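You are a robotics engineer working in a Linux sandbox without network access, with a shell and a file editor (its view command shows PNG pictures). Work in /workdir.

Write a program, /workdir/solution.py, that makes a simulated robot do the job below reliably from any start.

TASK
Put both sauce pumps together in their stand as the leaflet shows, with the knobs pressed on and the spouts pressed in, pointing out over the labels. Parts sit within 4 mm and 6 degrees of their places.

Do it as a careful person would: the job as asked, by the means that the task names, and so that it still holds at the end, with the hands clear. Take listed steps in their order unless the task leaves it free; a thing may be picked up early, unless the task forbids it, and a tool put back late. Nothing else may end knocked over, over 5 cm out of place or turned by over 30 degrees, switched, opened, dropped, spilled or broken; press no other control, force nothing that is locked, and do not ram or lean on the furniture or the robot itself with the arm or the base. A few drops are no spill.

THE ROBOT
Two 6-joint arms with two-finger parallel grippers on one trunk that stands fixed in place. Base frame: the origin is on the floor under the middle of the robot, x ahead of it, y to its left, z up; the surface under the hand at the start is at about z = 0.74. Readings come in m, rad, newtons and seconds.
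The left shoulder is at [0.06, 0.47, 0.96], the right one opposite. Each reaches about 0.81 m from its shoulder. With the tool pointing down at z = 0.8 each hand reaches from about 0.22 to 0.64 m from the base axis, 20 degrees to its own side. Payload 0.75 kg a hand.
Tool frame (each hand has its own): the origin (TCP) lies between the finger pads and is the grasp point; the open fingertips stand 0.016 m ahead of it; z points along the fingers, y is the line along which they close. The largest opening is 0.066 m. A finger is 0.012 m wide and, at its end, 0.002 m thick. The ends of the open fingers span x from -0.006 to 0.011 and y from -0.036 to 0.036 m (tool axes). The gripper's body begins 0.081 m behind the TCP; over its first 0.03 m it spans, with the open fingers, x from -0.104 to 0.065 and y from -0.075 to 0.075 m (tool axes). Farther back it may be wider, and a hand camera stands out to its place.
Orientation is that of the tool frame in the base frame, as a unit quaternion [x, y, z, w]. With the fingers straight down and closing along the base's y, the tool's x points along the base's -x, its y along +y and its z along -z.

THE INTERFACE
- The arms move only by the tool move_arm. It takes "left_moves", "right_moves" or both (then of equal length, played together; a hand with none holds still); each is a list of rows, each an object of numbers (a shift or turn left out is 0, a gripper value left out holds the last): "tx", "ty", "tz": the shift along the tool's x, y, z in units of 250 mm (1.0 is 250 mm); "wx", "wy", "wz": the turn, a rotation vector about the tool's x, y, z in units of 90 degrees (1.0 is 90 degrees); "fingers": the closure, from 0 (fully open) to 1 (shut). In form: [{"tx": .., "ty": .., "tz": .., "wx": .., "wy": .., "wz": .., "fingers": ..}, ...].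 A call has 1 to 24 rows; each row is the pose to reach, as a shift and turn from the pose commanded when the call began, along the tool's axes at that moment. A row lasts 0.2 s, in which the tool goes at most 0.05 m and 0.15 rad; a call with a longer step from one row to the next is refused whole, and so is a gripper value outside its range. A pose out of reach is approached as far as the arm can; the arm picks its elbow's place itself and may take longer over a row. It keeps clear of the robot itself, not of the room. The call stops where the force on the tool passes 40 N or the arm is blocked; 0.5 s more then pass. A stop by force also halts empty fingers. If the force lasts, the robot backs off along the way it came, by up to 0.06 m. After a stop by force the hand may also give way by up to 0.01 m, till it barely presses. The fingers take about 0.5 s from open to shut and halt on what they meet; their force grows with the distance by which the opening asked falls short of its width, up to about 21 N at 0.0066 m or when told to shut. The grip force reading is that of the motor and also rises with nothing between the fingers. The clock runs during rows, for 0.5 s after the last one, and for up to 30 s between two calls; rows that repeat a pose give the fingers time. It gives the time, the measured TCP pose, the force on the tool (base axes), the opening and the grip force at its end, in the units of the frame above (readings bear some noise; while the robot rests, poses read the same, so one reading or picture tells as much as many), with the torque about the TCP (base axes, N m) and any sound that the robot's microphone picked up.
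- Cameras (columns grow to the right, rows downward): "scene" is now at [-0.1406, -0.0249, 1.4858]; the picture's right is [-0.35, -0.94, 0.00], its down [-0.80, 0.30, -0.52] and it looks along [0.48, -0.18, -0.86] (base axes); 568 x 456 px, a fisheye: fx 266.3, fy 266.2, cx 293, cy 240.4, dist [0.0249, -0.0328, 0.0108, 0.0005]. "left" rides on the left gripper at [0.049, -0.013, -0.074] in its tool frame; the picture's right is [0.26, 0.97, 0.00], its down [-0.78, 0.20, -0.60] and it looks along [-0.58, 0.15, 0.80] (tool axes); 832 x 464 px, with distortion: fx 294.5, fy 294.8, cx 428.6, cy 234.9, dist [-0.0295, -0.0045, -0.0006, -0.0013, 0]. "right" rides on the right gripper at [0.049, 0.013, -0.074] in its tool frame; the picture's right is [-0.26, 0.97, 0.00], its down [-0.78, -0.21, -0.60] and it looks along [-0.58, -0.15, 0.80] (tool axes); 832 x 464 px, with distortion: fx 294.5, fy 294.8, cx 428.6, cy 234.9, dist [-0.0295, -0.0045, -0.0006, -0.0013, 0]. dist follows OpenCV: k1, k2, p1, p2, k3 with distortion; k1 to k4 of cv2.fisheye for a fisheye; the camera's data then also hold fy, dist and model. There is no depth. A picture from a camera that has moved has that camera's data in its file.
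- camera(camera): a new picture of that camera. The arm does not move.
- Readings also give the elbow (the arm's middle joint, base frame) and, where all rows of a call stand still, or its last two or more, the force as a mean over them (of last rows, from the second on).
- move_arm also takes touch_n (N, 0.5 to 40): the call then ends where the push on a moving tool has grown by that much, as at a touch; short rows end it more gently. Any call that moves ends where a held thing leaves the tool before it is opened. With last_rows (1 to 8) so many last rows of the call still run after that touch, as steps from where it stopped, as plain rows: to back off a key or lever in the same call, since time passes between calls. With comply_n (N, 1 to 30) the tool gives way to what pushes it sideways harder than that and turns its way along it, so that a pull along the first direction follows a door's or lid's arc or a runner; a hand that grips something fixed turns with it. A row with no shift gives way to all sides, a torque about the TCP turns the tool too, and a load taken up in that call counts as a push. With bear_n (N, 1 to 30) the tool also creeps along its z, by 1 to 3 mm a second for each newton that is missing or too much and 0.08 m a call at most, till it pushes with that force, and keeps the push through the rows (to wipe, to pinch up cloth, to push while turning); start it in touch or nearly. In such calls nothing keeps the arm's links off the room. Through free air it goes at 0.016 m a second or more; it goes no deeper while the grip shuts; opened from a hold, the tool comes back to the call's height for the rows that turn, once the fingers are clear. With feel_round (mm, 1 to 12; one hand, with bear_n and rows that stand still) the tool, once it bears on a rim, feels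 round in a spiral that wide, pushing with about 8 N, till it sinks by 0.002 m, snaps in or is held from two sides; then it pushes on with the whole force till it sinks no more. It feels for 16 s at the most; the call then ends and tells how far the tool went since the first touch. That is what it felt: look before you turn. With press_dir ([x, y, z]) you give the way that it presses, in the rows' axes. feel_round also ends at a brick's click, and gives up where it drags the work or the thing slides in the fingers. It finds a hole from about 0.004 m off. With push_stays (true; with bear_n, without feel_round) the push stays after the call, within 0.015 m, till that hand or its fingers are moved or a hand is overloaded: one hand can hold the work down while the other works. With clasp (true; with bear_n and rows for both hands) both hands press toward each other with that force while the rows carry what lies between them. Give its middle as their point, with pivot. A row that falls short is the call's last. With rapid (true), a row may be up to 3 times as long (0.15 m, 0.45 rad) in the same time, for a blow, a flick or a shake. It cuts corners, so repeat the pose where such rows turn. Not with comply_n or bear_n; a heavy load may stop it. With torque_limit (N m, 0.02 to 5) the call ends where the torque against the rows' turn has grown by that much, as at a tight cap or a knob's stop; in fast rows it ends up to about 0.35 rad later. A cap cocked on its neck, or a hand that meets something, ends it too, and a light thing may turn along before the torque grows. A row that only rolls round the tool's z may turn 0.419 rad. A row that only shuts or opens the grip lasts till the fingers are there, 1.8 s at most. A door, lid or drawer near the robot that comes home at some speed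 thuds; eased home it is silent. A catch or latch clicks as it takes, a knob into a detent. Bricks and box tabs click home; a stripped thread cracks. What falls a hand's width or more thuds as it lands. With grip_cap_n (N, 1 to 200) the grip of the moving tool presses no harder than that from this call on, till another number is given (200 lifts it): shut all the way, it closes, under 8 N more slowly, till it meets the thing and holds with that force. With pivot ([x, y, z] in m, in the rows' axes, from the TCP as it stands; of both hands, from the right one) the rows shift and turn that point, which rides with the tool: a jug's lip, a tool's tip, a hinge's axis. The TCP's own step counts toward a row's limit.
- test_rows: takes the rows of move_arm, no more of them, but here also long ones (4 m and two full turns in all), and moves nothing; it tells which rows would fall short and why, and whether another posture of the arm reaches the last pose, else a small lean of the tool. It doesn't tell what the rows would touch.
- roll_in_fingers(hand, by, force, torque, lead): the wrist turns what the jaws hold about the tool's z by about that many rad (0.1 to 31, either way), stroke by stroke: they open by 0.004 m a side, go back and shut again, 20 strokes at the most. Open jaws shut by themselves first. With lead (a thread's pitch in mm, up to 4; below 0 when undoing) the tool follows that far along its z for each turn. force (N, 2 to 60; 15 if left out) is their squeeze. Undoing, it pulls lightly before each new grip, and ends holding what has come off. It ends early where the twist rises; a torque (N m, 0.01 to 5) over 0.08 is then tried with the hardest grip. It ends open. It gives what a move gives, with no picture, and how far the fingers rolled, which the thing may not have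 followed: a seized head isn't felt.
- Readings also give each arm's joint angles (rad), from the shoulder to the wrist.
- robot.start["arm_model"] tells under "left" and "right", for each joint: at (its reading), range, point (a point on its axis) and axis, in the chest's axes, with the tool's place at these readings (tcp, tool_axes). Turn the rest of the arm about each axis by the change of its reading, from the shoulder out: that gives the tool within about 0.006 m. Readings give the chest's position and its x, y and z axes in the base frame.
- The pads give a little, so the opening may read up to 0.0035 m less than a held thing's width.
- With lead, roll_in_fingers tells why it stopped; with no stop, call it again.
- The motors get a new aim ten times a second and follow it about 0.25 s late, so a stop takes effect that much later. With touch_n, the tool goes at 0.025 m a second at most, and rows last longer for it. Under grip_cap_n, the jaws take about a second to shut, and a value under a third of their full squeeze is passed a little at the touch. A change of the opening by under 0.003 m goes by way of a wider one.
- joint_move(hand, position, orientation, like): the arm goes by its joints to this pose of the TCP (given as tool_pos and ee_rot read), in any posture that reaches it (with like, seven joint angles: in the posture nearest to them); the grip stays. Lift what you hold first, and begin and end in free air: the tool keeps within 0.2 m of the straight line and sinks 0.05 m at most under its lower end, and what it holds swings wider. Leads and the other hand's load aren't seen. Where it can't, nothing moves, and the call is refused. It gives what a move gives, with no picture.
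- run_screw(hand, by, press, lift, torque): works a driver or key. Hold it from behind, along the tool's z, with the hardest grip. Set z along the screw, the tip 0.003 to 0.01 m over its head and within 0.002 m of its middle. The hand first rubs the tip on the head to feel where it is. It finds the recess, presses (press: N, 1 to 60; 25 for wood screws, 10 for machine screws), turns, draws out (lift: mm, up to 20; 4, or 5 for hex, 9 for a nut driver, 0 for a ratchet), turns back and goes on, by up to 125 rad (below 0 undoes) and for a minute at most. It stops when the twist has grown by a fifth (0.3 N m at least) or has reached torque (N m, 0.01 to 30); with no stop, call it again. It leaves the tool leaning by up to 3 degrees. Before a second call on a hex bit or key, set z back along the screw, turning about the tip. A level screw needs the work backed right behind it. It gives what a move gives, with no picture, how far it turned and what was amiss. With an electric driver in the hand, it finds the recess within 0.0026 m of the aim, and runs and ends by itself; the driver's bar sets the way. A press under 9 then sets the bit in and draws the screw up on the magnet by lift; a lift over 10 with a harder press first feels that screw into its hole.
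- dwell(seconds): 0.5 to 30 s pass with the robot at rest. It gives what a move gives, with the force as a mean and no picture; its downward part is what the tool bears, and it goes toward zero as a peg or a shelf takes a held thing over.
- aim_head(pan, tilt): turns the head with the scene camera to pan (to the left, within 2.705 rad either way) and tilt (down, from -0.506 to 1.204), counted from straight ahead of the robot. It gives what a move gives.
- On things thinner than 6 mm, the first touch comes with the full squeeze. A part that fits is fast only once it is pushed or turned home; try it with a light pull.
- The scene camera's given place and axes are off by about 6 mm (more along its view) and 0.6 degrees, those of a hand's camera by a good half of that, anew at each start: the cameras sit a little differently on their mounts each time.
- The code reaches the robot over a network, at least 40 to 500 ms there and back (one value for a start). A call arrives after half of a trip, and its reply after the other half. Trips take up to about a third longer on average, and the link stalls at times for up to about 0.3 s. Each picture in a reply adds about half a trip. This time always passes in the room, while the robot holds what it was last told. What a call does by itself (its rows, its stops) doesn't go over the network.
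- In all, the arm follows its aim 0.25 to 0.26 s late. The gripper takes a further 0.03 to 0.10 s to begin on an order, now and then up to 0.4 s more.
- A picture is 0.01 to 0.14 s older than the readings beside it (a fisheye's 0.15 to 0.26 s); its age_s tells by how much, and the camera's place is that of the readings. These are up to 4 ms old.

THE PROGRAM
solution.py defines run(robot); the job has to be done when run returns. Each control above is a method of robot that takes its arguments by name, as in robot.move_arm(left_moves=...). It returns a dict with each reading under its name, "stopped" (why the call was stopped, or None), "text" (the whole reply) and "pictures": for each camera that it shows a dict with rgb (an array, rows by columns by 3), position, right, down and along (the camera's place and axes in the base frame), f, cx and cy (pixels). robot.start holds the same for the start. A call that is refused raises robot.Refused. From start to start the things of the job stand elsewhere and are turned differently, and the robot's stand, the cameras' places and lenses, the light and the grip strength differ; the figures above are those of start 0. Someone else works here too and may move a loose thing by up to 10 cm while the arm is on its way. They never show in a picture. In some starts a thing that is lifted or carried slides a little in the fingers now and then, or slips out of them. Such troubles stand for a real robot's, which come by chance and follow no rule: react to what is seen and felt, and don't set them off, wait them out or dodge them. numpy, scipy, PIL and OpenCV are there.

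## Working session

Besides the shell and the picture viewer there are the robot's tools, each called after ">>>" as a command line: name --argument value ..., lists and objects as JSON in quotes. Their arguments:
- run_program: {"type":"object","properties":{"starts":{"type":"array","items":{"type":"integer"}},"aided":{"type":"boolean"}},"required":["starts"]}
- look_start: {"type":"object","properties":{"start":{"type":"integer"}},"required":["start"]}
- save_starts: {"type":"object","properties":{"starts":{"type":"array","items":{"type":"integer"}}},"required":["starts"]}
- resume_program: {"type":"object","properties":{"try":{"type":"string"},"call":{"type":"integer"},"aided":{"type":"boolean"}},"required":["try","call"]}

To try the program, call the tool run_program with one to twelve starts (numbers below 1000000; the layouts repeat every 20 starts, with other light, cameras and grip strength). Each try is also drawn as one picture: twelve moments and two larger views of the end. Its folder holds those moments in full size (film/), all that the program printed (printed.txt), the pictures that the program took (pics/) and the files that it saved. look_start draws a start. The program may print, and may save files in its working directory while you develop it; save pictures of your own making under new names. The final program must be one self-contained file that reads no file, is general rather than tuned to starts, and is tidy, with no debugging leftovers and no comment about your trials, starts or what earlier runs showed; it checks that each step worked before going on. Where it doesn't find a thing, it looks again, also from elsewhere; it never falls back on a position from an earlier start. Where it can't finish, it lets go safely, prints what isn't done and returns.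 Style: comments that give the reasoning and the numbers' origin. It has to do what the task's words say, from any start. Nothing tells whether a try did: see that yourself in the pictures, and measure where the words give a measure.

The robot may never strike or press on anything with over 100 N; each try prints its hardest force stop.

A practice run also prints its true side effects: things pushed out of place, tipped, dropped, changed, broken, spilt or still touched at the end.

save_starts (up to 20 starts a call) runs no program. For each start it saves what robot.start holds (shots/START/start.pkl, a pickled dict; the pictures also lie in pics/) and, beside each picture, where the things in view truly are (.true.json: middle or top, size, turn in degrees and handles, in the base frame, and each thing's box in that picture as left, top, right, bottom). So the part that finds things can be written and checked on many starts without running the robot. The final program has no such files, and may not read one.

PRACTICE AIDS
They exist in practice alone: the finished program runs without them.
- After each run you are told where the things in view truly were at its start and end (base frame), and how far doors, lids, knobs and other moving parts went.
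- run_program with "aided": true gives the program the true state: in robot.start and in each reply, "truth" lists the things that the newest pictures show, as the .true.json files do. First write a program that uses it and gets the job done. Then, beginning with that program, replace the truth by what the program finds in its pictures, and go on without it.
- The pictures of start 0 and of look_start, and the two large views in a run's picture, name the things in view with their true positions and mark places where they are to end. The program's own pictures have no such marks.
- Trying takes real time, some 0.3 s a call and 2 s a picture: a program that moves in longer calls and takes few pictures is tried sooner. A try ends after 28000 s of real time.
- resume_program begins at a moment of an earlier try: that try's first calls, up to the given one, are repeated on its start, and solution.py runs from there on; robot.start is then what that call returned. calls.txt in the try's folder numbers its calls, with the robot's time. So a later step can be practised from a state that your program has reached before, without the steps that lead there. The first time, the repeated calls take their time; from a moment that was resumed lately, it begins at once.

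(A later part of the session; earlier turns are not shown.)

```bash
cd /workdir; cat dev/a_head.py dev/e_arm.py
```

```text
import copy

import cv2
import numpy as np
from scipy.linalg import block_diag
from scipy.spatial import cKDTree
from scipy.spatial.transform import Rotation

MM = 0.001
DEG = np.pi / 180
UP = np.array([0.0, 0.0, 1.0])


# ---------------------------------------------------------------------------
# Poses: 4 x 4 matrices. A twist is a shift and a rotation vector, both along
# the axes of the outer frame, the turn being about the pose's own origin.
# ---------------------------------------------------------------------------

def turn(vector):
    return cv2.Rodrigues(np.asarray(vector, float))[0]


def pose(position=(0, 0, 0), axes=None, yaw=0.0):
    T = np.eye(4)
    T[:3, :3] = turn(UP * yaw) if axes is None else axes
    T[:3, 3] = position
    return T


def inv(T):
    return pose(-T[:3, :3].T @ T[:3, 3], T[:3, :3].T)


def apply(T, points):
    return np.asarray(points) @ T[:3, :3].T + T[:3, 3]


def nudged(T, twist):
    return pose(T[:3, 3] + twist[:3], turn(twist[3:]) @ T[:3, :3])


def shifted(T, shift):
    return pose(T[:3, 3] + shift, T[:3, :3])


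def twist_between(A, B):
    return np.r_[B[:3, 3] - A[:3, 3], Rotation.from_matrix(B[:3, :3] @ A[:3, :3].T).as_rotvec()]


def spread(xy, z, tilt, yaw):
    """Standard deviations of a pose along its own axes, from millimetres and degrees."""
    return np.array([xy * MM, xy * MM, z * MM, tilt * DEG, tilt * DEG, yaw * DEG])


def yaw_of(T):
    return np.arctan2(T[1, 0], T[0, 0])


def tilt_of(T):
    return np.arccos(np.clip(T[2, 2], -1, 1))


def wrap(angle):
    return (angle + np.pi) % (2 * np.pi) - np.pi


def unit(v):
    return v / np.maximum(np.linalg.norm(v, axis=-1, keepdims=True), 1e-15)


def norm(v):
    return float(np.linalg.norm(v))

# ---------------------------------------------------------------------------
# The arms. Joints: waist, shoulder, elbow, forearm roll, wrist, hand roll.
# ---------------------------------------------------------------------------

OPEN = 0.066
STIFFNESS = np.array([65.0, 265.0, 230.0, 68.0, 100.0, 8.0])  # N m / rad, from the force readings


class Trouble(Exception):
    """A step did not go as meant."""


class Missing(Trouble):
    """A thing is not where it was taken to be."""

    def __init__(self, thing):
        super().__init__(f"the {thing.name} is not where it was")
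        self.thing = thing


def droop(q):
    """How far (rad) the joints' commands must lead them to bear the arm's own weight.

    The figures here and in `play` are fitted to commands and readings of moves in free air."""
    upper, fore, hand = np.sin(np.cumsum(q[[1, 2, 4]]))
    return np.array([0, -5.2 - 17.2 * upper - 5.5 * fore, -0.9 - 8 * fore, 6.9 * np.sin(q[3]), -3.5 * hand, 0]) * 1e-3


def play(q):
    """How far (rad) a command must lead beyond the droop, either way, to overcome the friction."""
    return np.array([2.55, 6.9 + 12.2 * np.sin(q[1]), 6.3, 2.0, 2.7, 2.5]) * 1e-3


def tool_axes(azimuth, lean):
    """Fingers down, then leaning to point along the azimuth, closing level across it."""
    return turn(UP * azimuth) @ turn([0, -lean, 0]) @ np.diag([-1.0, 1.0, -1.0])


def camera_pose(picture):
    u, _, vt = np.linalg.svd(np.transpose([picture["right"], picture["down"], picture["along"]]))
    return pose(picture["position"], u @ vt)


class Arm:
    """One arm: where its tool truly is, and moves that allow for friction and offsets."""

    def __init__(self, robot, side):
        self.robot, self.side = robot, side
        self.outward = 1 if side == "left" else -1
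        model = robot.start["arm_model"][side]
        points = np.array(model["point"] + [model["tcp"]])[[1, 3, 5, 7]]
        self.shoulder = points[0] + robot.start["chest position"]
        self.links = np.linalg.norm(np.diff(points, axis=0), axis=1)
        self.tool = Thing(side + " hand", body_mesh())
        self.tips, self.stubs = zip(*[[Thing("finger", mesh, parent=self.tool) for mesh in finger_meshes(sign)]
                                      for sign in (1, -1)])
        self.offsets = np.zeros(9)  # of the joints' zeros, and of the shoulder's place
        self.rest = np.zeros(6)  # what the offsets left unexplained in the last picture
        self.sightings = []
        self.opening, self.held, self.snapped = OPEN, None, False
        self.read(robot.start)
        self.command = self.q
        self.bias, self.samples = np.zeros(6), 0  # droop beyond the usual, and the moves that told of it
        self.mount = inv(self.tool.T) @ camera_pose(robot.start["pictures"][side])
        self.camera = Thing(side + " camera", None, self.mount, self.tool)

    def forward(self, q):
        """The tool's pose and Jacobian at the joint angles q."""
        T, frames = pose(self.shoulder), []
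        for angle, axis, length in zip(q, (2, 1, 1, 2, 1, 2), (0, *self.links[:2], 0, 0, self.links[2])):
            frames.append((T[:3, 3], T[:3, axis]))
            axes = turn(np.eye(3)[axis] * angle)
            T = T @ pose(axes[:, 2] * length, axes)
        places, axes = map(np.array, zip(*frames))
        return T, np.c_[np.cross(axes, T[:3, 3] - places), axes].T

    def wrist(self, T):
        return T[:3, 3] - self.links[2] * T[:3, 2]

    def inverse(self, T):
        """Joint angles for a pose, elbow up; beyond reach, those of the straight arm."""
        w = self.wrist(T) - self.shoulder
        upper, fore = self.links[:2]
        elbow = np.arccos(np.clip((w @ w - upper ** 2 - fore ** 2) / (2 * upper * fore), -1, 1))
        waist = np.arctan2(w[1], w[0])
        shoulder = np.arctan2(norm(w[:2]), w[2]) - np.arctan2(fore * np.sin(elbow), upper + fore * np.cos(elbow))
        M = (turn(UP * waist) @ turn([0, shoulder + elbow, 0])).T @ T[:3, :3]
        return np.array([waist, shoulder, elbow, np.arctan2(M[1, 2], M[0, 2]),
                         np.arccos(np.clip(M[2, 2], -1, 1)), np.arctan2(M[2, 1], -M[2, 0])])

    def ease(self, T):
        """Smallest margin (rad) to a straight or folded elbow, a straight wrist and the joints' stops."""
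        q = self.inverse(T)
        return min(q[2] - 0.42, 2.6 - q[2], 1.35 - q[1], q[4] - 0.3, 2.1 - q[4], 1.5 - abs(q[3]), 2.8 - abs(q[5]))

    def within_reach(self, T):
        """The pose, drawn toward the shoulder if the wrist would be over 0.585 m from it."""
        w = self.wrist(T) - self.shoulder
        excess = norm(w[:2]) - np.sqrt(0.585 ** 2 - w[2] ** 2)
        return shifted(T, -unit(w * [1, 1, 0]) * max(excess, 0))

    def modelled(self, q):
        T, J = self.forward(q + self.offsets[:6])
        return shifted(T, self.offsets[6:]), J

    def joints_for(self, T, rest):
        return self.inverse(shifted(nudged(T, -rest), -self.offsets[6:])) - self.offsets[:6]

    def read(self, reply):
        self.reply = reply
        axes = Rotation.from_quat(reply[self.side + "_ee_rot"]).as_matrix()
        self.q = self.inverse(pose(reply[self.side + "_tool_pos"], axes))
        self.gap = reply[self.side + "_finger_gap"]
        self.snapped |= "snap" in str(reply.get("heard"))
        self.tool.T = nudged(self.modelled(self.q)[0], self.rest)
        for tip, stub, sign in zip(self.tips, self.stubs, (1, -1)):
            tip.local = stub.local = pose((0, sign * self.gap / 2, 0))

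    def learn(self, sightings=None):
        """Fit the offsets to all poses that pictures have shown, the present one last."""
        others = [(q, T) for q, T in self.sightings if norm(q - self.q) > 0.15]
        self.sightings = sightings or others + [(self.q, self.tool.T)]
        # The offsets explain a pose to about 1.5 mm and 0.4 degrees.
        weight = 1 / spread(1.5, 1.5, 0.4, 0.4)
        prior = 1 / np.array([0.03] * 3 + [0.07] * 3 + [0.015, 0.015, 0.004])
        for _ in range(2):
            rows, errors = [np.diag(prior)], [-prior * self.offsets]
            for q, seen in self.sightings:
                T, J = self.modelled(q)
                rows.append(np.c_[J, np.eye(6, 3)] * weight[:, None])
                errors.append(twist_between(T, seen) * weight)
            self.offsets += np.linalg.lstsq(np.vstack(rows), np.concatenate(errors), rcond=None)[0]
        q, seen = self.sightings[-1]
        self.rest = twist_between(self.modelled(q)[0], seen)
        self.read(self.reply)

    def jump(self, T):
        """Go by the joints, from any posture."""
        self.rest = np.zeros(6)
        self.command = self.joints_for(T, self.rest)
        T = self.forward(self.command)[0]
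        self.read(self.robot.joint_move(hand=self.side, position=T[:3, 3].tolist(),
                                        orientation=Rotation.from_matrix(T[:3, :3]).as_quat().tolist(),
                                        like=list(self.reply[self.side + "_joint angles"])))

    def between(self, A, B, share):
        """A pose on the way from A to B; the wrist goes straight, and so stays within reach."""
        axes = turn(twist_between(A, B)[3:] * share) @ A[:3, :3]
        return pose(self.wrist(A) * (1 - share) + self.wrist(B) * share + self.links[2] * axes[:, 2], axes)

    def move(self, *goals, step=0.03, free=True):
        """Take the tool through the goals, at most `step` a row and slower toward the end."""
        poses = [self.tool.T]
        for goal in goals:
            start, way = poses[-1], twist_between(poses[-1], goal)
            count = int(max(norm(way[:3]) / step, norm(way[3:]) / 0.11)) + 1
            shares = np.arange(1, count + 1) / count
            if goal is goals[-1] and norm(way[:3]) > 0.01 * count:
                shares = np.r_[shares[:-1], 1 - 0.4 / count, 1 - 0.1 / count, 1]
            poses += [self.between(start, goal, share) for share in shares]
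        # What a picture showed beyond the offsets holds only near the place where it was taken.
        rests = [self.rest * np.exp(-(norm(twist_between(poses[0], T) * [1, 1, 1, 0.2, 0.2, 0.2]) / 0.15) ** 2)
                 for T in poses[1:]]
        path = [self.joints_for(T, rest) for T, rest in zip(poses[1:], rests)]
        self.rest = rests[-1]
        self.follow(path, free)

    def lead(self):
        """How far the commands now lead the joints, beyond the droop."""
        return self.command - droop(self.q) - self.bias - self.q

    def follow(self, path, free):
        """Take the joints along a path, each aim leading by the play in its joint's direction."""
        at, lead, aims = self.q, np.zeros(6), []
        for q in path:
            # Each call's aim is about 1 mrad off at random; a joint with less to go is left to its friction.
            moving = np.abs(q - at) > 1e-3
            lead = np.where(moving, np.sign(q - at) * play(q), lead)
            if not aims and (np.abs(lead - self.lead()) > play(q)).any():
                aims.append(at + 0.7 * lead)  # all joints then set off together
            at = np.where(moving, q, at)
            aims.append(at + lead)
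        self.aim(aims + aims[-1:])
        if free:
            self.samples += 1
            self.bias += np.clip(at - self.q, -0.015, 0.015) * max(0.15, 1 / (self.samples + 1))

    def aim(self, aims):
        """Give the motors these aims, one row each, with more rows where a step is too long."""
        commands = [aim + droop(aim) + self.bias for aim in aims]
        poses = [self.forward(self.command)[0]]
        for command in commands:
            A, way = poses[-1], twist_between(poses[-1], self.forward(command)[0])
            count = int(max(norm(way[:3]) / 0.048, norm(way[3:]) / 0.145)) + 1
            poses += [nudged(A, way * (k + 1) / count) for k in range(count)]
        for first in range(0, len(poses) - 1, 24):
            steps = [twist_between(np.eye(4), inv(poses[first]) @ T) for T in poses[first + 1:first + 25]]
            rows = [dict(zip(("tx", "ty", "tz", "wx", "wy", "wz"), (step / np.repeat([0.25, np.pi / 2], 3)).tolist()),
                         fingers=1 - self.opening / OPEN) for step in steps]
            self.read(self.robot.move_arm(**{self.side + "_moves": rows}))
            if self.reply["stopped"]:
                self.command, self.samples = self.q, 0  # a stop makes the measured pose the commanded one
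                self.check_load()
                raise Trouble(self.reply["stopped"])
        self.command = commands[-1]
        self.check_load()

    def check_load(self):
        """The fingers shut further if a part has slipped out."""
        part = self.held
        if part is not None and self.gap < 4 * MM:
            self.held = None
            part.rest_on(None)
            raise Missing(part)

    def reach(self, goal, aside, height):
        """Move down to the goal, and again if the readings show the tool beyond these bounds of it."""
        for _ in range(4):
            self.move(goal, step=0.015, free=False)
            off = self.tool.at - goal[:3, 3]
            note('      reach', off * 1000)  # dev
            if norm(off[:2]) < aside and abs(off[2]) < height or off[2] > 7 * MM:
                break
        if norm(off) > 7 * MM:
            raise Trouble(f"something is in the {self.side} hand's way")

    def lower(self, goal, step):
        """Go to the goal, downward step by step; stop where something holds the hand up."""
        height = self.tool.at[2] - goal[2, 3]
        for rise in np.linspace(height, 0, max(1, int(height / step + 0.75)) + 1)[1:]:
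            self.move(shifted(goal, UP * rise), step=0.01, free=False)
            note('  down', round(rise * 1000, 1), (self.tool.at - goal[:3, 3]) * 1000, self.force())  # dev
            # The arm gives by about a millimetre for each newton.
            if self.tool.at[2] - goal[2, 3] - rise > 4 * MM and self.force()[2] > 3:
                break

    def lift(self, height):
        self.move(self.within_reach(shifted(self.tool.T, UP * height)), free=self.held is None)

    def relax(self):
        """Stop pushing."""
        self.aim([self.q + 0.4 * self.lead(), self.q, self.q])

    def lead_for(self, force, way=None):
        """The lead with which the tool pushes with a force while it stands or moves some way."""
        J = self.modelled(self.q)[1]
        torque = J[:3].T @ force
        turning = torque / 0.3 if way is None else np.linalg.solve(J, way) / 0.003
        return torque / STIFFNESS + play(self.q) * np.tanh(turning)

    def strive(self, goal, lead):
        """Aim at a pose with a lead, to move something heavy."""
        # From a lead of 0.13 rad at the waist, the arm counts as blocked.
        self.aim([self.joints_for(goal, self.rest) + np.r_[np.clip(lead[0], -0.1, 0.1), lead[1:]]] * 2)

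    def force(self):
        return np.array(self.reply.get(self.side + "_mean force", self.reply[self.side + "_ft_force"]))

    def fingers(self, opening):
        self.opening = float(np.clip(opening, 0, OPEN))
        self.aim([self.q] * 2)

    def view(self):
        return View(self.robot.camera(camera=self.side)["pictures"][self.side], self.camera)

    def leave_behind(self, view):
        """Give a picture a hand of its own, which stays where it was taken; return that hand."""
        tool = Thing("tool", None, self.tool.T)
        view.camera = Thing("camera", None, self.camera.local, tool)
        view.hand = [Thing("finger", finger.mesh, finger.local, tool) for finger in self.tips + self.stubs]
        return tool
```

```bash
cd /workdir; cat dev/f_bench.py dev/c_parts.py; cat dev/n.sh; cat dev/hook.py
```

```text
# ---------------------------------------------------------------------------
# The bench: what stands where, kept up to date by looking.
# ---------------------------------------------------------------------------

TABLE = 0.74
COLOURS = {"left": ("red", RED), "right": ("yellow", YELLOW)}  # the leaflet: ketchup on the left
OTHER = {"left": "right", "right": "left"}
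LEVEL = spread(1, 0.01, 0.01, 1)  # a thing that stands where it was last seen


class Part(Thing):
    """A part of the pump on one side of the stand."""

    def __init__(self, kind, side, tray):
        self.kind, self.side, self.tray, self.done = kind, side, tray, False
        self.doubt, self.snapped = LEVEL, False
        self.facts = KINDS[kind]
        colour_name, colour = COLOURS[side]
        outward = 1 if tray.name.startswith("left") else -1
        super().__init__(f"{kind} of the {colour_name} pump", self.facts.mesh(colour),
                         pose(self.facts.nest * [1, outward, 1] * MM), tray)

    def upright(self):
        return tilt_of(self.T) < 20 * DEG


class Gate:
    """A narrow place on a part's way: a point of the part has to pass one of another thing."""

    def __init__(self, part, thing, there, own):
        self.part, self.thing, self.own = part, thing, UP * own
        self.there = np.r_[part.seat[:2, 3] * (thing is part.base), there]

    def at(self):
        return apply(self.thing.T, self.there)

    def rise(self):
        """How far the part is above its seat when it comes to the gate."""
        return (self.at() - apply(self.part.base.T @ self.part.seat, self.own))[2]


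class Bench:
    def __init__(self, robot):
        self.robot = robot
        self.arms = {side: Arm(robot, side) for side in COLOURS}
        self.trays = {side: Thing(side + " tray", tray_mesh(arm.outward)) for side, arm in self.arms.items()}
        self.stand = Thing("stand", stand_mesh())
        # Pistons and knobs come in the tray of the other pump's jar.
        self.parts = {(kind, side): Part(kind, side, self.trays[OTHER[side] if kind in ("piston", "knob") else side])
                      for kind in KINDS for side in COLOURS}
        for (kind, side), part in self.parts.items():
            part.base = self.parts.get((part.facts.base, side), self.stand)
            part.seat = pose(part.facts.seat * [1, self.arms[side].outward, 1])
            part.gates = [Gate(part, self.parts.get((met, side), self.stand), there, own)
                          for met, there, own in part.facts.gates]

    def other(self, arm):
        return self.arms[OTHER[arm.side]]

    def idle(self):
        return [arm for arm in self.arms.values() if arm.held is None]

    def holder(self, part):
        return next((arm for arm in self.arms.values() if arm.held is part), None)

    def fixtures(self):
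        return [t for t in (*self.trays.values(), self.stand, *self.parts.values()) if t is self.stand or not t.lost]

    def things(self):
        return self.fixtures() + [t for arm in self.arms.values() for t in (arm.tool, *arm.tips, *arm.stubs)]

    def scene_view(self):
        picture = self.robot.camera(camera="scene")["pictures"]["scene"]
        return View(picture, Thing("scene camera", None, camera_pose(picture)))

    def find_trays(self, view):
        """The trays are the two large blue patches on the table."""
        spots = grid((0.35, 0.003), (0.65, 0.003)) + [0.6, 0]
        shape = (len(np.unique(spots[:, 0])), -1)
        uv = view.project(np.c_[spots, np.full(len(spots), TABLE + 8 * MM)]).reshape(*shape, 2)
        blue = (sample(view.tints[..., 0], uv) > 0.5).astype(np.uint8)
        blue = cv2.morphologyEx(blue, cv2.MORPH_OPEN, np.ones((3, 3)))
        _, labels, stats, _ = cv2.connectedComponentsWithStats(blue)
        large = np.argsort(-stats[1:, cv2.CC_STAT_AREA])[:2] + 1
        # At least a third of a tray's 330 x 270 mm must show.
        if len(large) < 2 or stats[large[1], cv2.CC_STAT_AREA] * 0.003 ** 2 < 0.03:
            raise Trouble("the trays are not in view")
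        patches = sorted((spots[labels.ravel() == k] for k in large), key=lambda p: -p[:, 1].mean())
        for (side, tray), patch in zip(self.trays.items(), patches):
            middle, _, angle = cv2.minAreaRect(patch.astype(np.float32))
            tray.T = pose((*middle, TABLE + 4 * MM), yaw=((angle + 45) % 90 - 45) * DEG)
            tray.T = tray.T @ pose((0, -5 * MM * self.arms[side].outward, 0))

    def hunt(self, views, thing, trials, shifts, doubt, width=3.0):
        """Try a thing at each of some poses with each of some shifts; keep the best if it shows."""
        last, ranked, fits = thing.T, [], []
        others = [t for t in self.things() if not t.rides_on(thing)]
        targets = [thing] + [t for t in self.fixtures() if t.rides_on(thing) and t is not thing]
        floors = list(self.trays.values())
        middles = cKDTree([apply(t.T, t.mesh.middle) for t in others if t not in floors])
        for T in trials:
            thing.T, poses = T, all_shifted(T, shifts)
            scores = sum(search(view, targets, targets + floors, thing, poses, width) for view in views)
            # The other pump's parts look the same.
            scores[middles.query(apply(T, thing.mesh.middle) + shifts)[0] < 8 * MM] = -1
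            ranked.append((scores.max(), poses[scores.argmax()]))
        for _, T in sorted(ranked, key=lambda pair: -pair[0])[:8]:
            thing.T = T
            found, _ = fit(views, targets, targets + others, {thing: doubt}, (round(2 * width), 3))
            share, weight = support(found)
            fits.append((share * weight / (weight + 10), thing.T))  # a few edges may match by chance
        share, T = max(fits, key=lambda pair: pair[0])
        note('hunt', thing.name, len(trials), 'trials', np.array([f[0] for f in fits]), T[:3, 3] * 1000, np.degrees([tilt_of(T), yaw_of(T)]))  # dev
        thing.T = T  # dev
        show('hunt', views, find_edges(views, targets, targets + others, 3))  # dev
        thing.T = T if share > 0.4 else last
        return share > 0.4

    def find_stand(self, view):
        """Try the stand all over the table between the trays; its labels mark its front."""
        middle = (self.trays["left"].at + self.trays["right"].at) / 2
        trials = [pose((*middle[:2], TABLE), yaw=yaw) for yaw in np.arange(-60, 61, 6) * DEG]
        return self.hunt([view], self.stand, trials, grid((0.24, 0.006), (0.2, 0.006), (0, 1)),
                         spread(6, 0.01, 0.01, 5), width=2.0)

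    def calibrate(self, arm, view):
        """Find how the camera sits on its mount from the open fingertips in its picture."""
        camera, tips, given = arm.camera, list(arm.tips), arm.mount
        poses = [camera.parent.T @ shifted(given, shift) for shift in grid(*[(9 * MM, 1.5 * MM)] * 3)]
        camera.T = poses[search(view, tips, tips, camera, poses, width=4.0).argmax()]
        found, _ = fit([view], tips, tips, {camera: spread(3, 3, 0.35, 0.35)}, (10, 5, 3), {camera: given})
        if support(found)[0] < 0.6:
            raise Trouble(f"the {arm.side} camera does not show its fingers")

    def orient(self, arm, view, targets, turns=9.0):
        """Find a hand that may be several degrees off: its joints' zeros are not yet known."""
        T = arm.tool.T
        for half, step, width in ((turns, 1.5, 6.0), (2.0, 0.5, 3.0)):
            axes = arm.camera.T[:3, :3]
            poses = [nudged(arm.camera.T, np.r_[0, 0, 0, axes @ angles * DEG])
                     for angles in grid((half, step), (half, step), (half, 2 * step))]
            best = poses[search(view, targets, self.things(), arm.camera, poses, width).argmax()]
            arm.tool.T = best @ inv(arm.camera.local)
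        return fit([view], targets, self.things(), {arm.tool: spread(12, 12, 5, 5)}, (12, 6, 3), {arm.tool: T})[0]

    def look(self, arms, near, needed=(), loose=(), reaches=(12, 5, 3)):
        """Take pictures with these hands; fit them and the `loose` things to what is near a place.

        Nothing is learnt from pictures that do not show the `needed` things where they should be."""
        self.views, loose = [arm.view() for arm in arms], dict(loose)
        targets = [t for t in self.fixtures() if norm(apply(t.T, t.mesh.middle) - near) < 0.1 + t.mesh.radius]
        # The stand may get nudged against the trays, so only the one in question is the measure.
        anchor = needed[0].root if needed else None
        if anchor in (self.stand, *self.trays.values()) and anchor not in loose:
            targets = [t for t in targets if t.root is anchor or t in needed]
        seated = [part for part in self.parts.values() if part.done and part in targets]
        free = {arm.tool: spread(3, 3, 0.8, 0.8) for arm in arms} | {t: t.facts.slack for t in seated} | loose
        before = {thing: thing.local for thing in free}
        found, doubt = fit(self.views, targets, self.things(), free, reaches, {t: t.seat for t in seated})
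        for t in free:  # dev
            if t not in seated or t in needed: note('   ', t.name.ljust(26), tw(twist_between(before[t] if t.parent is None else t.parent.T @ before[t], t.T)), 'sd', tw(doubt[t]), np.array(support([e for e in found if (e.view.camera.rides_on(t) if t.name.endswith('hand') else e.thing is t or e.thing.parent is t and t.mesh is None)])))  # dev
        note('    needed', *[f'{t.name} {np.array(support(found, *[u for u in targets if u.rides_on(t)]))}' for t in needed])  # dev
        show('look', self.views, found)  # dev
        dump_look(self, self.views, f'look{CALLS[0]:04d}.pkl', before)  # dev
        for thing in needed:
            share, weight = support(found, thing, *[t for t in targets if t.rides_on(thing)])
            # By chance, up to a tenth of a part's edges match, and up to 0.3 of the stand's straight
            # grey ones. A thing that is all but hidden has the benefit of the doubt.
            if (share * weight + 1) / (weight + 2) < (0.36 if thing is self.stand else 0.22):
                for moved, local in before.items():
                    moved.local = local
                raise Missing(thing)
        for arm in arms:
            arm.learn()

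    def survey(self, aside):
        """Find trays and stand from the head, then closely with the hands, which also places these.

        `aside` (m) shifts all points of view."""
        for arm in self.arms.values():
            arm.jump(pose(arm.shoulder + [0.28, 0, 0.04], tool_axes(0, 0)))
        # From the head, the middle of the table lies 0.85 rad below level.
        self.robot.aim_head(pan=5 * aside, tilt=0.85)
        scene = self.scene_view()
        self.find_trays(scene)
        trays = list(self.trays.values())
        fit([scene], trays + list(self.parts.values()), [t for t in self.things() if t is not self.stand],
            {tray: spread(10, 0.01, 0.01, 5) for tray in trays}, (6, 3))
        if not self.find_stand(scene):
            raise Trouble("the stand is not in view")

        views, sightings = [], {side: [] for side in self.arms}
        for side, arm in self.arms.items():
            tray = self.trays[side]
            own = [tray] + [part for part in self.parts.values() if part.tray is tray]
            arm.move(pose((*(tray.at[:2] - [0.12, aside]), 0.98), tool_axes(0, 0)))
            view = arm.view()
            self.calibrate(arm, view)
            found = self.orient(arm, view, own)
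            for over_stand in (False, True):
                if over_stand:
                    place = (0.38 + aside, self.stand.at[1] + 0.1 * arm.outward, 0.96)
                    arm.move(pose(place, tool_axes(-0.3 * arm.outward, 0.1)))
                    view = arm.view()
                    found = self.orient(arm, view, self.fixtures(), turns=3.0)
                note('survey', side, np.array(support(found)), np.array(support(found, self.stand)))  # dev
                if support(found)[0] < 0.35:
                    raise Trouble(f"the {side} camera does not show the trays")
                arm.learn()
                views.append(view)
                sightings[side].append((arm.q, arm.leave_behind(view)))
            arm.move(pose((0.36, tray.at[1], 0.99), tool_axes(0, 0)))
        free = {view.camera.parent: spread(8, 8, 2, 2) for view in views} | {scene.camera: spread(8, 8, 0.6, 0.6)}
        free |= {thing: spread(8, 0.01, 0.01, 2) for thing in trays + [self.stand]}
        found, _ = fit(views + [scene], self.fixtures(), self.fixtures(), free, (8, 4, 3))
        for side, arm in self.arms.items():
            arm.learn([(q, tool.T) for q, tool in sightings[side]])
            arm.rest = np.zeros(6)
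            arm.read(arm.reply)
        show('survey', views + [scene], found)  # dev
# Sizes in mm, measured from close pictures of the parts. Each part's frame has
# its origin in the middle of its foot and z up; x runs away from the labels.

def tray_mesh(outward):
    """The tray with its nests; the origin is on its floor."""
    rim = slab([(0, 0, 0, -4), (164, 134, 11, -4), (165, 135, 11.5, 8.3), (164, 134, 10.5, 9.8),
                (163, 133, 9.5, 8.3), (162, 132, 8.5, 0), (0, 0, 0, 0)], 5 * outward, n=6)
    ring = lathe([(15.7, -1), (15.7, 10), (12.7, 10), (12.7, 0)])
    tee = lathe([(7.5, -1), (7.5, 12), (0, 12)], n=20)
    socket = lathe([(8.5, -1), (8.5, 11), (0, 11)], 21.5, 20)
    post = lathe([(3.5, -1), (3.5, 39.5), (0, 39.5)], -3.5, 12)
    nests = [("piston", ring), ("ball", tee), ("spout", socket), ("spout", post)]
    return Mesh((BLUE, rim), *[(BLUE, rings + KINDS[kind].nest * [1, outward, 1]) for kind, rings in nests],
                grain=4 * MM)


def stand_mesh():
    walls = [block((-62, -46, -100, 100, 0), (-62, -46, -100, 100, 46.8), (-62, -61.7, -100, 100, 49.9)),
             block((46, 62, -100, 100, 0), (46, 62, -100, 100, 46.8), (61.7, 62, -100, 100, 49.9)),
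             block((-46, 46, -21, 21, 0), (-46, 46, -21, 21, 45.8), (-46, 46, -18.2, 18.2, 50)),
             block((-46, 46, 79, 100, 0), (-46, 46, 79, 100, 45.8), (-46, 46, 81.8, 100, 50)),
             block((-46, 46, -100, -79, 0), (-46, 46, -100, -79, 45.8), (-46, 46, -100, -81.8, 50)),
             block((-46, 46, -80, 80, 0), (-46, 46, -80, 80, 8))]
    labels = [(colour, block((-62.2, -61, y, y + 80, 15), (-62.2, -61, y, y + 80, 41)))
              for colour, y in ((RED, 10), (YELLOW, -90))]
    return Mesh(*[(STEEL, wall) for wall in walls], *labels, crease=20 * DEG, grain=3 * MM)


def jar_mesh(colour):
    wall = slab([(0, 0, 0, 0), (45, 28, 3.3, 0), (45, 28, 3.3, 94.2), (44.2, 27.2, 2.5, 95),
                 (42.6, 25.6, 1, 95), (42.6, 25.6, 1, 3), (0, 0, 0, 3)])
    seat = lathe([(21.9, 3), (21.9, 24), (21.1, 24), (16.6, 19.5), (16.6, 4), (0, 4)])
    return Mesh((colour, wall), (colour, seat))


def barrel_mesh(_):
    return Mesh((STEEL, lathe([(0, 0), (15.2, 0), (16, 0.8), (16, 87.6), (14.5, 88), (12.5, 86.4), (12.5, 4), (0, 4)])))


def ball_mesh(_):
    return Mesh((WHITE, lathe([(8 * np.sin(a), 8 - 8 * np.cos(a)) for a in np.linspace(0, np.pi, 13)], n=24)))


def spring_mesh(_):
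    t = np.linspace(0, 1, 113)
    coil = np.c_[10.3 * np.cos(14 * np.pi * t), 10.3 * np.sin(14 * np.pi * t), 1 + 34 * t]
    return Mesh((STEEL, pipe(coil, 0.95, UP, 6)), crease=np.pi)


def piston_mesh(colour):
    return Mesh((colour, lathe([(0, 0), (12, 0), (12, 18), (5.9, 18), (5.9, 71.5), (3.9, 72),
                                (3.9, 79.7), (2.6, 81), (0, 81)])))


def lid_mesh(_):
    plate = block((-46.2, 46.2, -29.4, 29.4, 7), (-46.2, 46.2, -29.4, 29.4, 10.7))
    # Four wedges underneath lead the lid into the jar from up to 3 mm off.
    wedges = [block((-36.2, 36.2, 22.1, 22.5, 0), (-36.2, 36.2, 22.1, 25, 7)),
              block((38.8, 39.2, -19.2, 19.2, 0), (38.8, 42, -19.2, 19.2, 7))]
    wedges += [np.array(wedge) * [-1, -1, 1] for wedge in wedges]
    guide = lathe([(12, 9), (12, 24.7), (6.9, 24.7), (6.9, 10.7)])
    socket = lathe([(8.9, 9), (8.9, 22.9), (6.2, 22.9), (4.6, 21.2), (4.6, 13), (0, 13)], -31.2)
    return Mesh(*[(STEEL, rings) for rings in (plate, *wedges, guide, socket)])


def spout_mesh(_):
    bend = [(-7 + 7 * np.cos(a), 0, 34.8 + 7 * np.sin(a)) for a in np.linspace(0, np.pi / 2, 5)]
    nozzle = [(-35.8, 0, 41.8), (-38.2, 0, 41.4), (-40.2, 0, 40.2), (-41.7, 0, 38.3), (-46.2, 0, 30.2)]
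    stem = lathe([(0, 0), (3.5, 0), (4.5, 1), (4.5, 9), (7.3, 9), (7.3, 25.5), (5.8, 27), (0, 27)], n=24)
    return Mesh((STEEL, stem), (STEEL, pipe([(0, 0, 26)] + bend + nozzle, 4.5, (0, 1, 0), 16)))


def knob_mesh(colour):
    return Mesh((colour, lathe([(0, 0), (8.9, 0), (8.9, 12.8), (16, 12.8), (16, 21.8), (13, 25), (0, 25)])))


class Kind:
    """What there is to know about one kind of part; lengths are given in mm, angles in degrees.

    nest: its place in a tray, y counting outward.
    grip: the height of the pads on it, and its width there.
    base, seat: the kind of thing that it goes into, and where.
    slack: the spread of its pose in that seat, from the gaps round it.
    gates: the narrow places on the way there, each as the kind of thing that it meets,
        the height on that thing and the height on itself.
    drop: how far it has to fall, as the fingers do not fit into the barrel.
    snaps: whether it is pressed home.
    turns: how many turns look alike; 0 if it is round.
    stands: whether it stays upright on a flat surface.
    lies: the other ways in which its shape lets it rest there, as rotation vectors."""

    def __init__(self, mesh, nest, grip, base, seat, slack, gates,
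                 drop=0, snaps=False, turns=0, stands=True, lies=()):
        self.mesh, self.base, self.snaps, self.turns, self.stands = mesh, base, snaps, turns, stands
        self.nest, self.seat, self.slack = np.array(nest, float), np.array(seat) * MM, spread(*slack)
        self.grip, self.width, self.drop = np.array([*grip, drop]) * MM
        self.gates = [(kind, there * MM, own * MM) for kind, there, own in gates]
        self.lies = [turn(np.array(vector) * DEG) for vector in lies]


# In the leaflet's order.
KINDS = {
    "jar": Kind(jar_mesh, nest=(85, 75, 0), grip=(82, 56), base="stand", seat=(0, 50, 8),
                slack=(0.7, 0.2, 0.2, 0.7), gates=[("stand", 50, 0)], turns=2),
    "barrel": Kind(barrel_mesh, nest=(110, 0, 0), grip=(78, 31.5), base="jar", seat=(0, 0, 4),
                   slack=(0.5, 0.2, 0.8, 0.01), gates=[("jar", 95, 0), ("jar", 24, 0)], lies=[(0, 90, 0)]),
    "ball": Kind(ball_mesh, nest=(-110, -75, 10), grip=(10.5, 16), base="barrel", seat=(0, 0, 4),
                 slack=(0.5, 0.2, 0.01, 0.01), gates=[("barrel", 88, 0)], drop=83),
    "spring": Kind(spring_mesh, nest=(-35, -75, 0), grip=(29, 22), base="barrel", seat=(0, 0, 22),
                   slack=(0.7, 0.2, 0.5, 0.01), gates=[("barrel", 88, 0)], drop=52, lies=[(0, 90, 0)]),
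    "piston": Kind(piston_mesh, nest=(100, -75, 0), grip=(63, 12), base="barrel", seat=(0, 0, 58),
                   slack=(0.5, 1, 3, 0.01), gates=[("barrel", 88, 0)], lies=[(0, 96.5, 0)]),
    "lid": Kind(lid_mesh, nest=(-60, 75, 0), grip=(22, 24), base="jar", seat=(0, 0, 88),
                slack=(0.6, 0.4, 0.3, 0.7), gates=[("piston", 81, 0), ("jar", 95, 0)], turns=1),
    "spout": Kind(spout_mesh, nest=(25.5, -7, 2), grip=(21, 14.6), base="lid", seat=(-31.2, 0, 13.3),
                  slack=(0.3, 0.5, 1, 4), gates=[("lid", 22.9, 0)], snaps=True, turns=1,
                  stands=False, lies=[(94, 0, 0), (-94, 0, 0)]),
    "knob": Kind(knob_mesh, nest=(-100, -7, 0), grip=(21, 32), base="piston", seat=(0, 0, 72),
                 slack=(0.3, 0.5, 1, 0.01), gates=[("piston", 81, 0)], snaps=True,
                 lies=[(0, 61, 0), (0, 90, 0), (0, 180, 0)]),
}


def finger_meshes(sign):
    """The tip of a finger, and the rest of it, with y counted from its pad."""
    def part(*levels):
        return block(*[(x0, x1, *sorted((sign * y0, sign * y1)), z) for x0, x1, y0, y1, z in levels])
    waist = (-16.4, 18.7, 4.1, 19.5, -30)
    return (Mesh((BLACK, part(waist, (-1.1, 9, 0.1, 1.1, 15.8))[1:]), crease=np.pi),
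            Mesh((BLACK, part((-28, 28, 4, 42, -81), (-27, 29, 4, 38, -50), waist)), grain=6 * MM))


def body_mesh():
    """The gripper's housing, its camera and the bracket opposite, in the tool's frame."""
    boxes = [(-32, 32, -75, 75, -130, -81), (-40, 40, -35, 35, -210, -130),
             (32, 66, -28, 28, -105, -78), (-125, -32, -28, 28, -150, -96)]
    return Mesh(*[(BLACK, block((*box[:4], box[4]), (*box[:4], box[5]))) for box in boxes], grain=10 * MM)


#!/bin/bash
# n.sh run from to [-v pattern] : notes of a run between two call numbers, compact
awk -v a=$2 -v b=$3 '/^\[[0-9]+ t=/{n=substr($1,2)+0} (n>=a && n<=b)' /workdir/runs/$1/notes.txt | sed -E 's/ t=[0-9]+ r=[0-9]+//; s/ sd \[[^]]*\]//; s/  +/ /g; s/\[ /[/g; s/ \]/]/g; s/ of the (.)[a-z]* pump/-\1/g; s/([0-9]\.[0-9])[0-9]\b/\1/g' | grep -vE "${4:-^\$}"

import pickle, time, os, traceback
np.set_printoptions(precision=2, suppress=True, linewidth=220)
LOG = []
CALLS = [0]
TRUTH = []
NOW = [0.0]
T0 = time.time()
class Logged:
    def __init__(s, robot): s._r = robot; s.start = robot.start; s.Refused = robot.Refused
    def __getattr__(s, name):
        if name.startswith('_'): raise AttributeError(name)
        f = getattr(s._r, name)
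        def call(**k):
            r = f(**k); CALLS[0] += 1
            NOW[0] = r.get('t', NOW[0])
            LOG.append((CALLS[0], name, k, {a: b for a, b in r.items() if a != 'pictures'}))
            if 'truth' in r: TRUTH[:] = [r['truth']]
            for line in r.get('text', '').splitlines():
                if any(w in line for w in ('sound', 'click', 'thud', 'stopped', 'short', 'left the', 'heard')): note('!!!', line)
            return r
        return call
    def __getstate__(s): return {}
def note(*a):
    with open('notes.txt', 'a') as f: print(f'[{CALLS[0]} t={NOW[0]:.0f} r={time.time()-T0:.0f}]', *a, file=f)
def tw(v): return np.r_[np.asarray(v[:3]) / MM, np.asarray(v[3:]) / DEG]
def show(tag, views, found):
    for i, v in enumerate(views):
        cv2.imwrite(f'o{CALLS[0]:04d}_{tag}_{i}.jpg'.replace(' ', '_'), overlay(v, found, 1.5), [cv2.IMWRITE_JPEG_QUALITY, 85])
def hooked(f, robot):
    try: f(Logged(robot))
    except Exception: note(traceback.format_exc()); print(traceback.format_exc()[-300:])
    finally: pickle.dump(LOG, open('log.pkl', 'wb'))

def save(bench):
    st = dict(home=bench.home, calls=CALLS[0], start=bench.robot.start, things={t.name: (t.parent and t.parent.name, t.local, {k: v for k, v in vars(t).items() if k in ('done', 'seat', 'doubt', 'lost', 'snapped')}) for t in bench.fixtures()},
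              arms={s: {k: v for k, v in vars(a).items() if k in ('offsets', 'rest', 'sightings', 'command', 'bias', 'samples', 'opening', 'reply')} | {'cam': a.camera.local} for s, a in bench.arms.items()})
    for a in st['arms'].values(): a['reply'] = {k: v for k, v in a['reply'].items() if k != 'pictures'}
    pickle.dump(st, open(f'state{CALLS[0]:04d}.pkl', 'wb')); note('saved state')
STATE = [None]
def restore(bench):
    st = STATE[0]
    if st is None: return False
    bench.home = st['home']
    names = {t.name: t for t in bench.fixtures()}
    for n, (p, local, more) in st['things'].items():
        names[n].parent = names.get(p); names[n].local = local; vars(names[n]).update(more)
    for s, d in st['arms'].items():
        a = bench.arms[s]; a.camera.local = d.pop('cam'); vars(a).update(d); a.read(a.reply)
    return True
def hooked(f, robot):
    r = Logged(robot)
    if os.path.exists('/workdir/dev/resume.txt') and (robot.start.get('t', 1) > 0.5):
        STATE[0] = pickle.load(open(open('/workdir/dev/resume.txt').read().strip(), 'rb'))
        r.start = STATE[0]['start']; CALLS[0] = STATE[0]['calls']
    try: f(r)
    except Exception: note(traceback.format_exc()); print(traceback.format_exc()[-300:])
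    finally: pickle.dump(LOG, open('log.pkl', 'wb')); note('cpu', round(time.process_time()))

def true_places(bench):
    if not TRUTH: return ''
    st = [t for t in TRUTH[0] if t['name'] == 'pump stand']
    if not st: return TRUTH[0]
    T = inv(pose(np.array(st[0]['centre']) - UP * 0.025, yaw=(st[0]['yaw'] + 90) * DEG))
    return '; '.join(f"{t['name'].replace('pump ', '')} {np.round(apply(T, t['centre']) * 1000).astype(int)} t{t['tilt']} z{round((t['foot_top_z'][0] - .74) * 1000)}-{round((t['foot_top_z'][1] - .74) * 1000)}" for t in TRUTH[0] if 'centre' in t and t is not st[0] and norm(apply(T, t['centre'])[:2]) < 0.11)

def truth_now(bench):
    note('  truth', true_places(bench))
    if TRUTH: note('  all', '; '.join(f"{t['name'].replace('pump ', '')} {np.round(np.array(t['centre']) * 1000).astype(int)} t{t.get('tilt')}" for t in TRUTH[0] if 'centre' in t and (t.get('tilt') or 0) > 2))
```

```bash
cd /workdir; dev/n.sh 013_start4 548 600 'hand |truth|all ' | cut -c1-220 | head -90; ls runs/013_start4 | grep -E 'state|^o05[5-9]' | tr '\n' ' '
```

```text
[548] grip [-0. 0.1 0.0 -0.1 0.2 -0.0] [0.8 151.1]
[548] needed stand [0.8 717.9] knob-y [0.8 151.1]
[548] seen [0.2 -0.5 7.1] [-0.4 0.3 0.] pad [-0.0 -1.0 21.8]
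[549] down 7.1 [1.0 0.8 7.4] [0.8 -0.2 2.]
[550] down 0.0 [-0.1 2.0 -0.4] [-4. 5.7 1.9]
[551] down 0.0 [1.0 -0.3 3.5] [-1.4 2.2 2.2]
[552] !!! heard: snap
[552] press 7 [0.3 -0.2 -8.7] [-0.2 0.4 10.9]
[553] above seat [0.4 -0.1 0.4]
[559] knob-y [-0.0 0.2 0.2 -0.5 0.0 0.0] [0.8 109.5]
[559] stand [1.1 -0.4 -0. 0. -0. 0.0] [0.7 183.0]
[559] needed stand [0.8 1070.1] knob-y [0.8 109.5]
[559] placed [-0.0 0.2 0.2 -0.5 0.0 0.]
[559] saved state
[559] push [157.6 -5.4 0. 0. 0. -30.7]
[561] needed stand [0.7 321.7]
[565] needed stand [0.8 317.7]
[568] push left [157.3 -3.4 0. 0. 0. -30.6] [-14.8, 3.8, 2.0] [74.9 14.7 -15.8 8.9 -2.5 10.2]
[569] push left [155.2 0.9 0. 0. 0. -29.4] [-15.3, 5.2, 2.9] [93.4 10.9 -12.6 9.8 -0.2 3.7]
[570] push right [148.2 -2.5 0. 0. 0. -29.4] [-10.8, -1.5, 1.8] [-50.1 12.0 -13.8 -7.5 7.5 5.5]
[571] push left [138.4 2.0 0. 0. 0. -27.2] [-16.9, 6.3, 5.5] [89.4 11.1 -13.8 13.1 3.9 7.6]
[572] push right [127.8 -0.4 0. 0. 0. -26.3] [-9.1, -0.8, 0.7] [-55.3 11.3 -23.4 13.7 10.8 -17.0]
[573] push right [118.6 -4.3 0. 0. 0. -28.0] [-8.0, -1.4, 0.6] [-56.3 10.5 -18. -5.7 9.6 2.1]
[574] push left [106.4 -1.5 0. 0. 0. -25.2] [-10.7, 3.0, -0.7] [76.5 11.3 -18.2 9.9 -0.2 14.0]
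[575] push right [87.2 -4.0 0. 0. 0. -34.2] [-1.4, -0.5, 1.7] [2.0 10.2 -2.0 -5. 2.1 9.4]
[576] push left [81.2 -0.9 0. 0. 0. -31.1] [-18.9, 5.9, 3.2] [79.6 8.5 -16.5 5.5 -6.5 14.4]
[577] push left [74.5 1.9 0. 0. 0. -27.6] [-13.0, 2.8, 0.1] [73.8 10.2 -21.7 6.4 -0.7 8.6]
[578] push right [65.8 -2.1 0. 0. 0. -28.6] [-1.0, -2.3, 0.8] [-4.3 10.5 -3.1 -0.1 -6.1 -5.1]
[579] push left [53.3 0.5 0. 0. 0. -22.3] [-12.2, 5.7, 1.5] [45.3 7.9 -11.5 6.0 -5.0 8.6]
[580] push right [47.2 -1.5 0. 0. 0. -25.2] [-2.6, -2.0, 1.6] [-1.8 14.3 -9.4 11.2 -1. -13.0]
[581] push right [41.1 -4.1 0. 0. 0. -28.0] [-3.2, -1.6, 1.7] [-1.6 14.1 -9.4 4.4 -1.6 -3.7]
[582] push left [35.8 -1.3 0. 0. 0. -25.6] [-15.9, 9.8, 4.5] [47.7 15.7 -18.1 5.4 -10.7 0.9]
[583] push left [29.1 3.0 0. 0. 0. -22.1] [-16.0, 9.3, 5.9] [43.9 18.8 -18.1 2.3 -5.8 2.8]
[584] push left [17.2 5.1 0. 0. 0. -16.5] [-8.2, 6.5, 4.5] [14.2 27.6 -15.5 -1.1 0.4 -5.1]
[585] push left [8.7 6.3 0. 0. 0. -12.9] [-2.4, 3.4, 1.2] [-2.3 21.9 -14.4 -11.9 -1.0 4.9]
[595] stand [0.6 6.1 -0. -0. 0. 5.4] [0.0 578.5]
[595] needed stand [0.0 1113.8]
[595] TROUBLE 0 the stand is not where it was
 File "solution.py", line 1586, in push_stand
 find_slid_stand(bench)
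 ~~~~~~~~~~~~~~~^^^^^^^
 File "solution.py", line 1511, in find_slid_stand
 bench.look(arms, bench.stand.at, [bench.stand], {bench.stand: spread(10, 0.0, 0.0, 5)}, (24, 12, 5, 3))
 ~~~~~~~~~~^^^^^^^^^^^^^^^^^^^^^^^^^^^^^^^^^^^^^^^^^^^^^^^^^^^^^^^^^^^^^^^^^^^^^^^^^^^^^^^^^^^^^^^^^^^^^^^
 File "solution.py", line 1018, in look
 raise Missing(thing)
<run_path>.Missing: the stand is not where it was

[600] hunt stand 21 trials [0.6 0.6 0.6 0.5 0.6 0.2 0.1 0.1] [498.5 -55.5 740.] [0. -30.0]
o0559_look_0.jpg o0559_look_1.jpg o0561_look_0.jpg o0565_look_0.jpg o0595_look_0.jpg o0595_look_1.jpg state0036.pkl state0066.pkl state0095.pkl state0136.pkl state0177.pkl state0216.pkl state0246.pkl state0271.pkl state0296.pkl state0324.pkl state0353.pkl state0391.pkl state0437.pkl state0467.pkl state0509.pkl state0534.pkl state0559.pkl 
```

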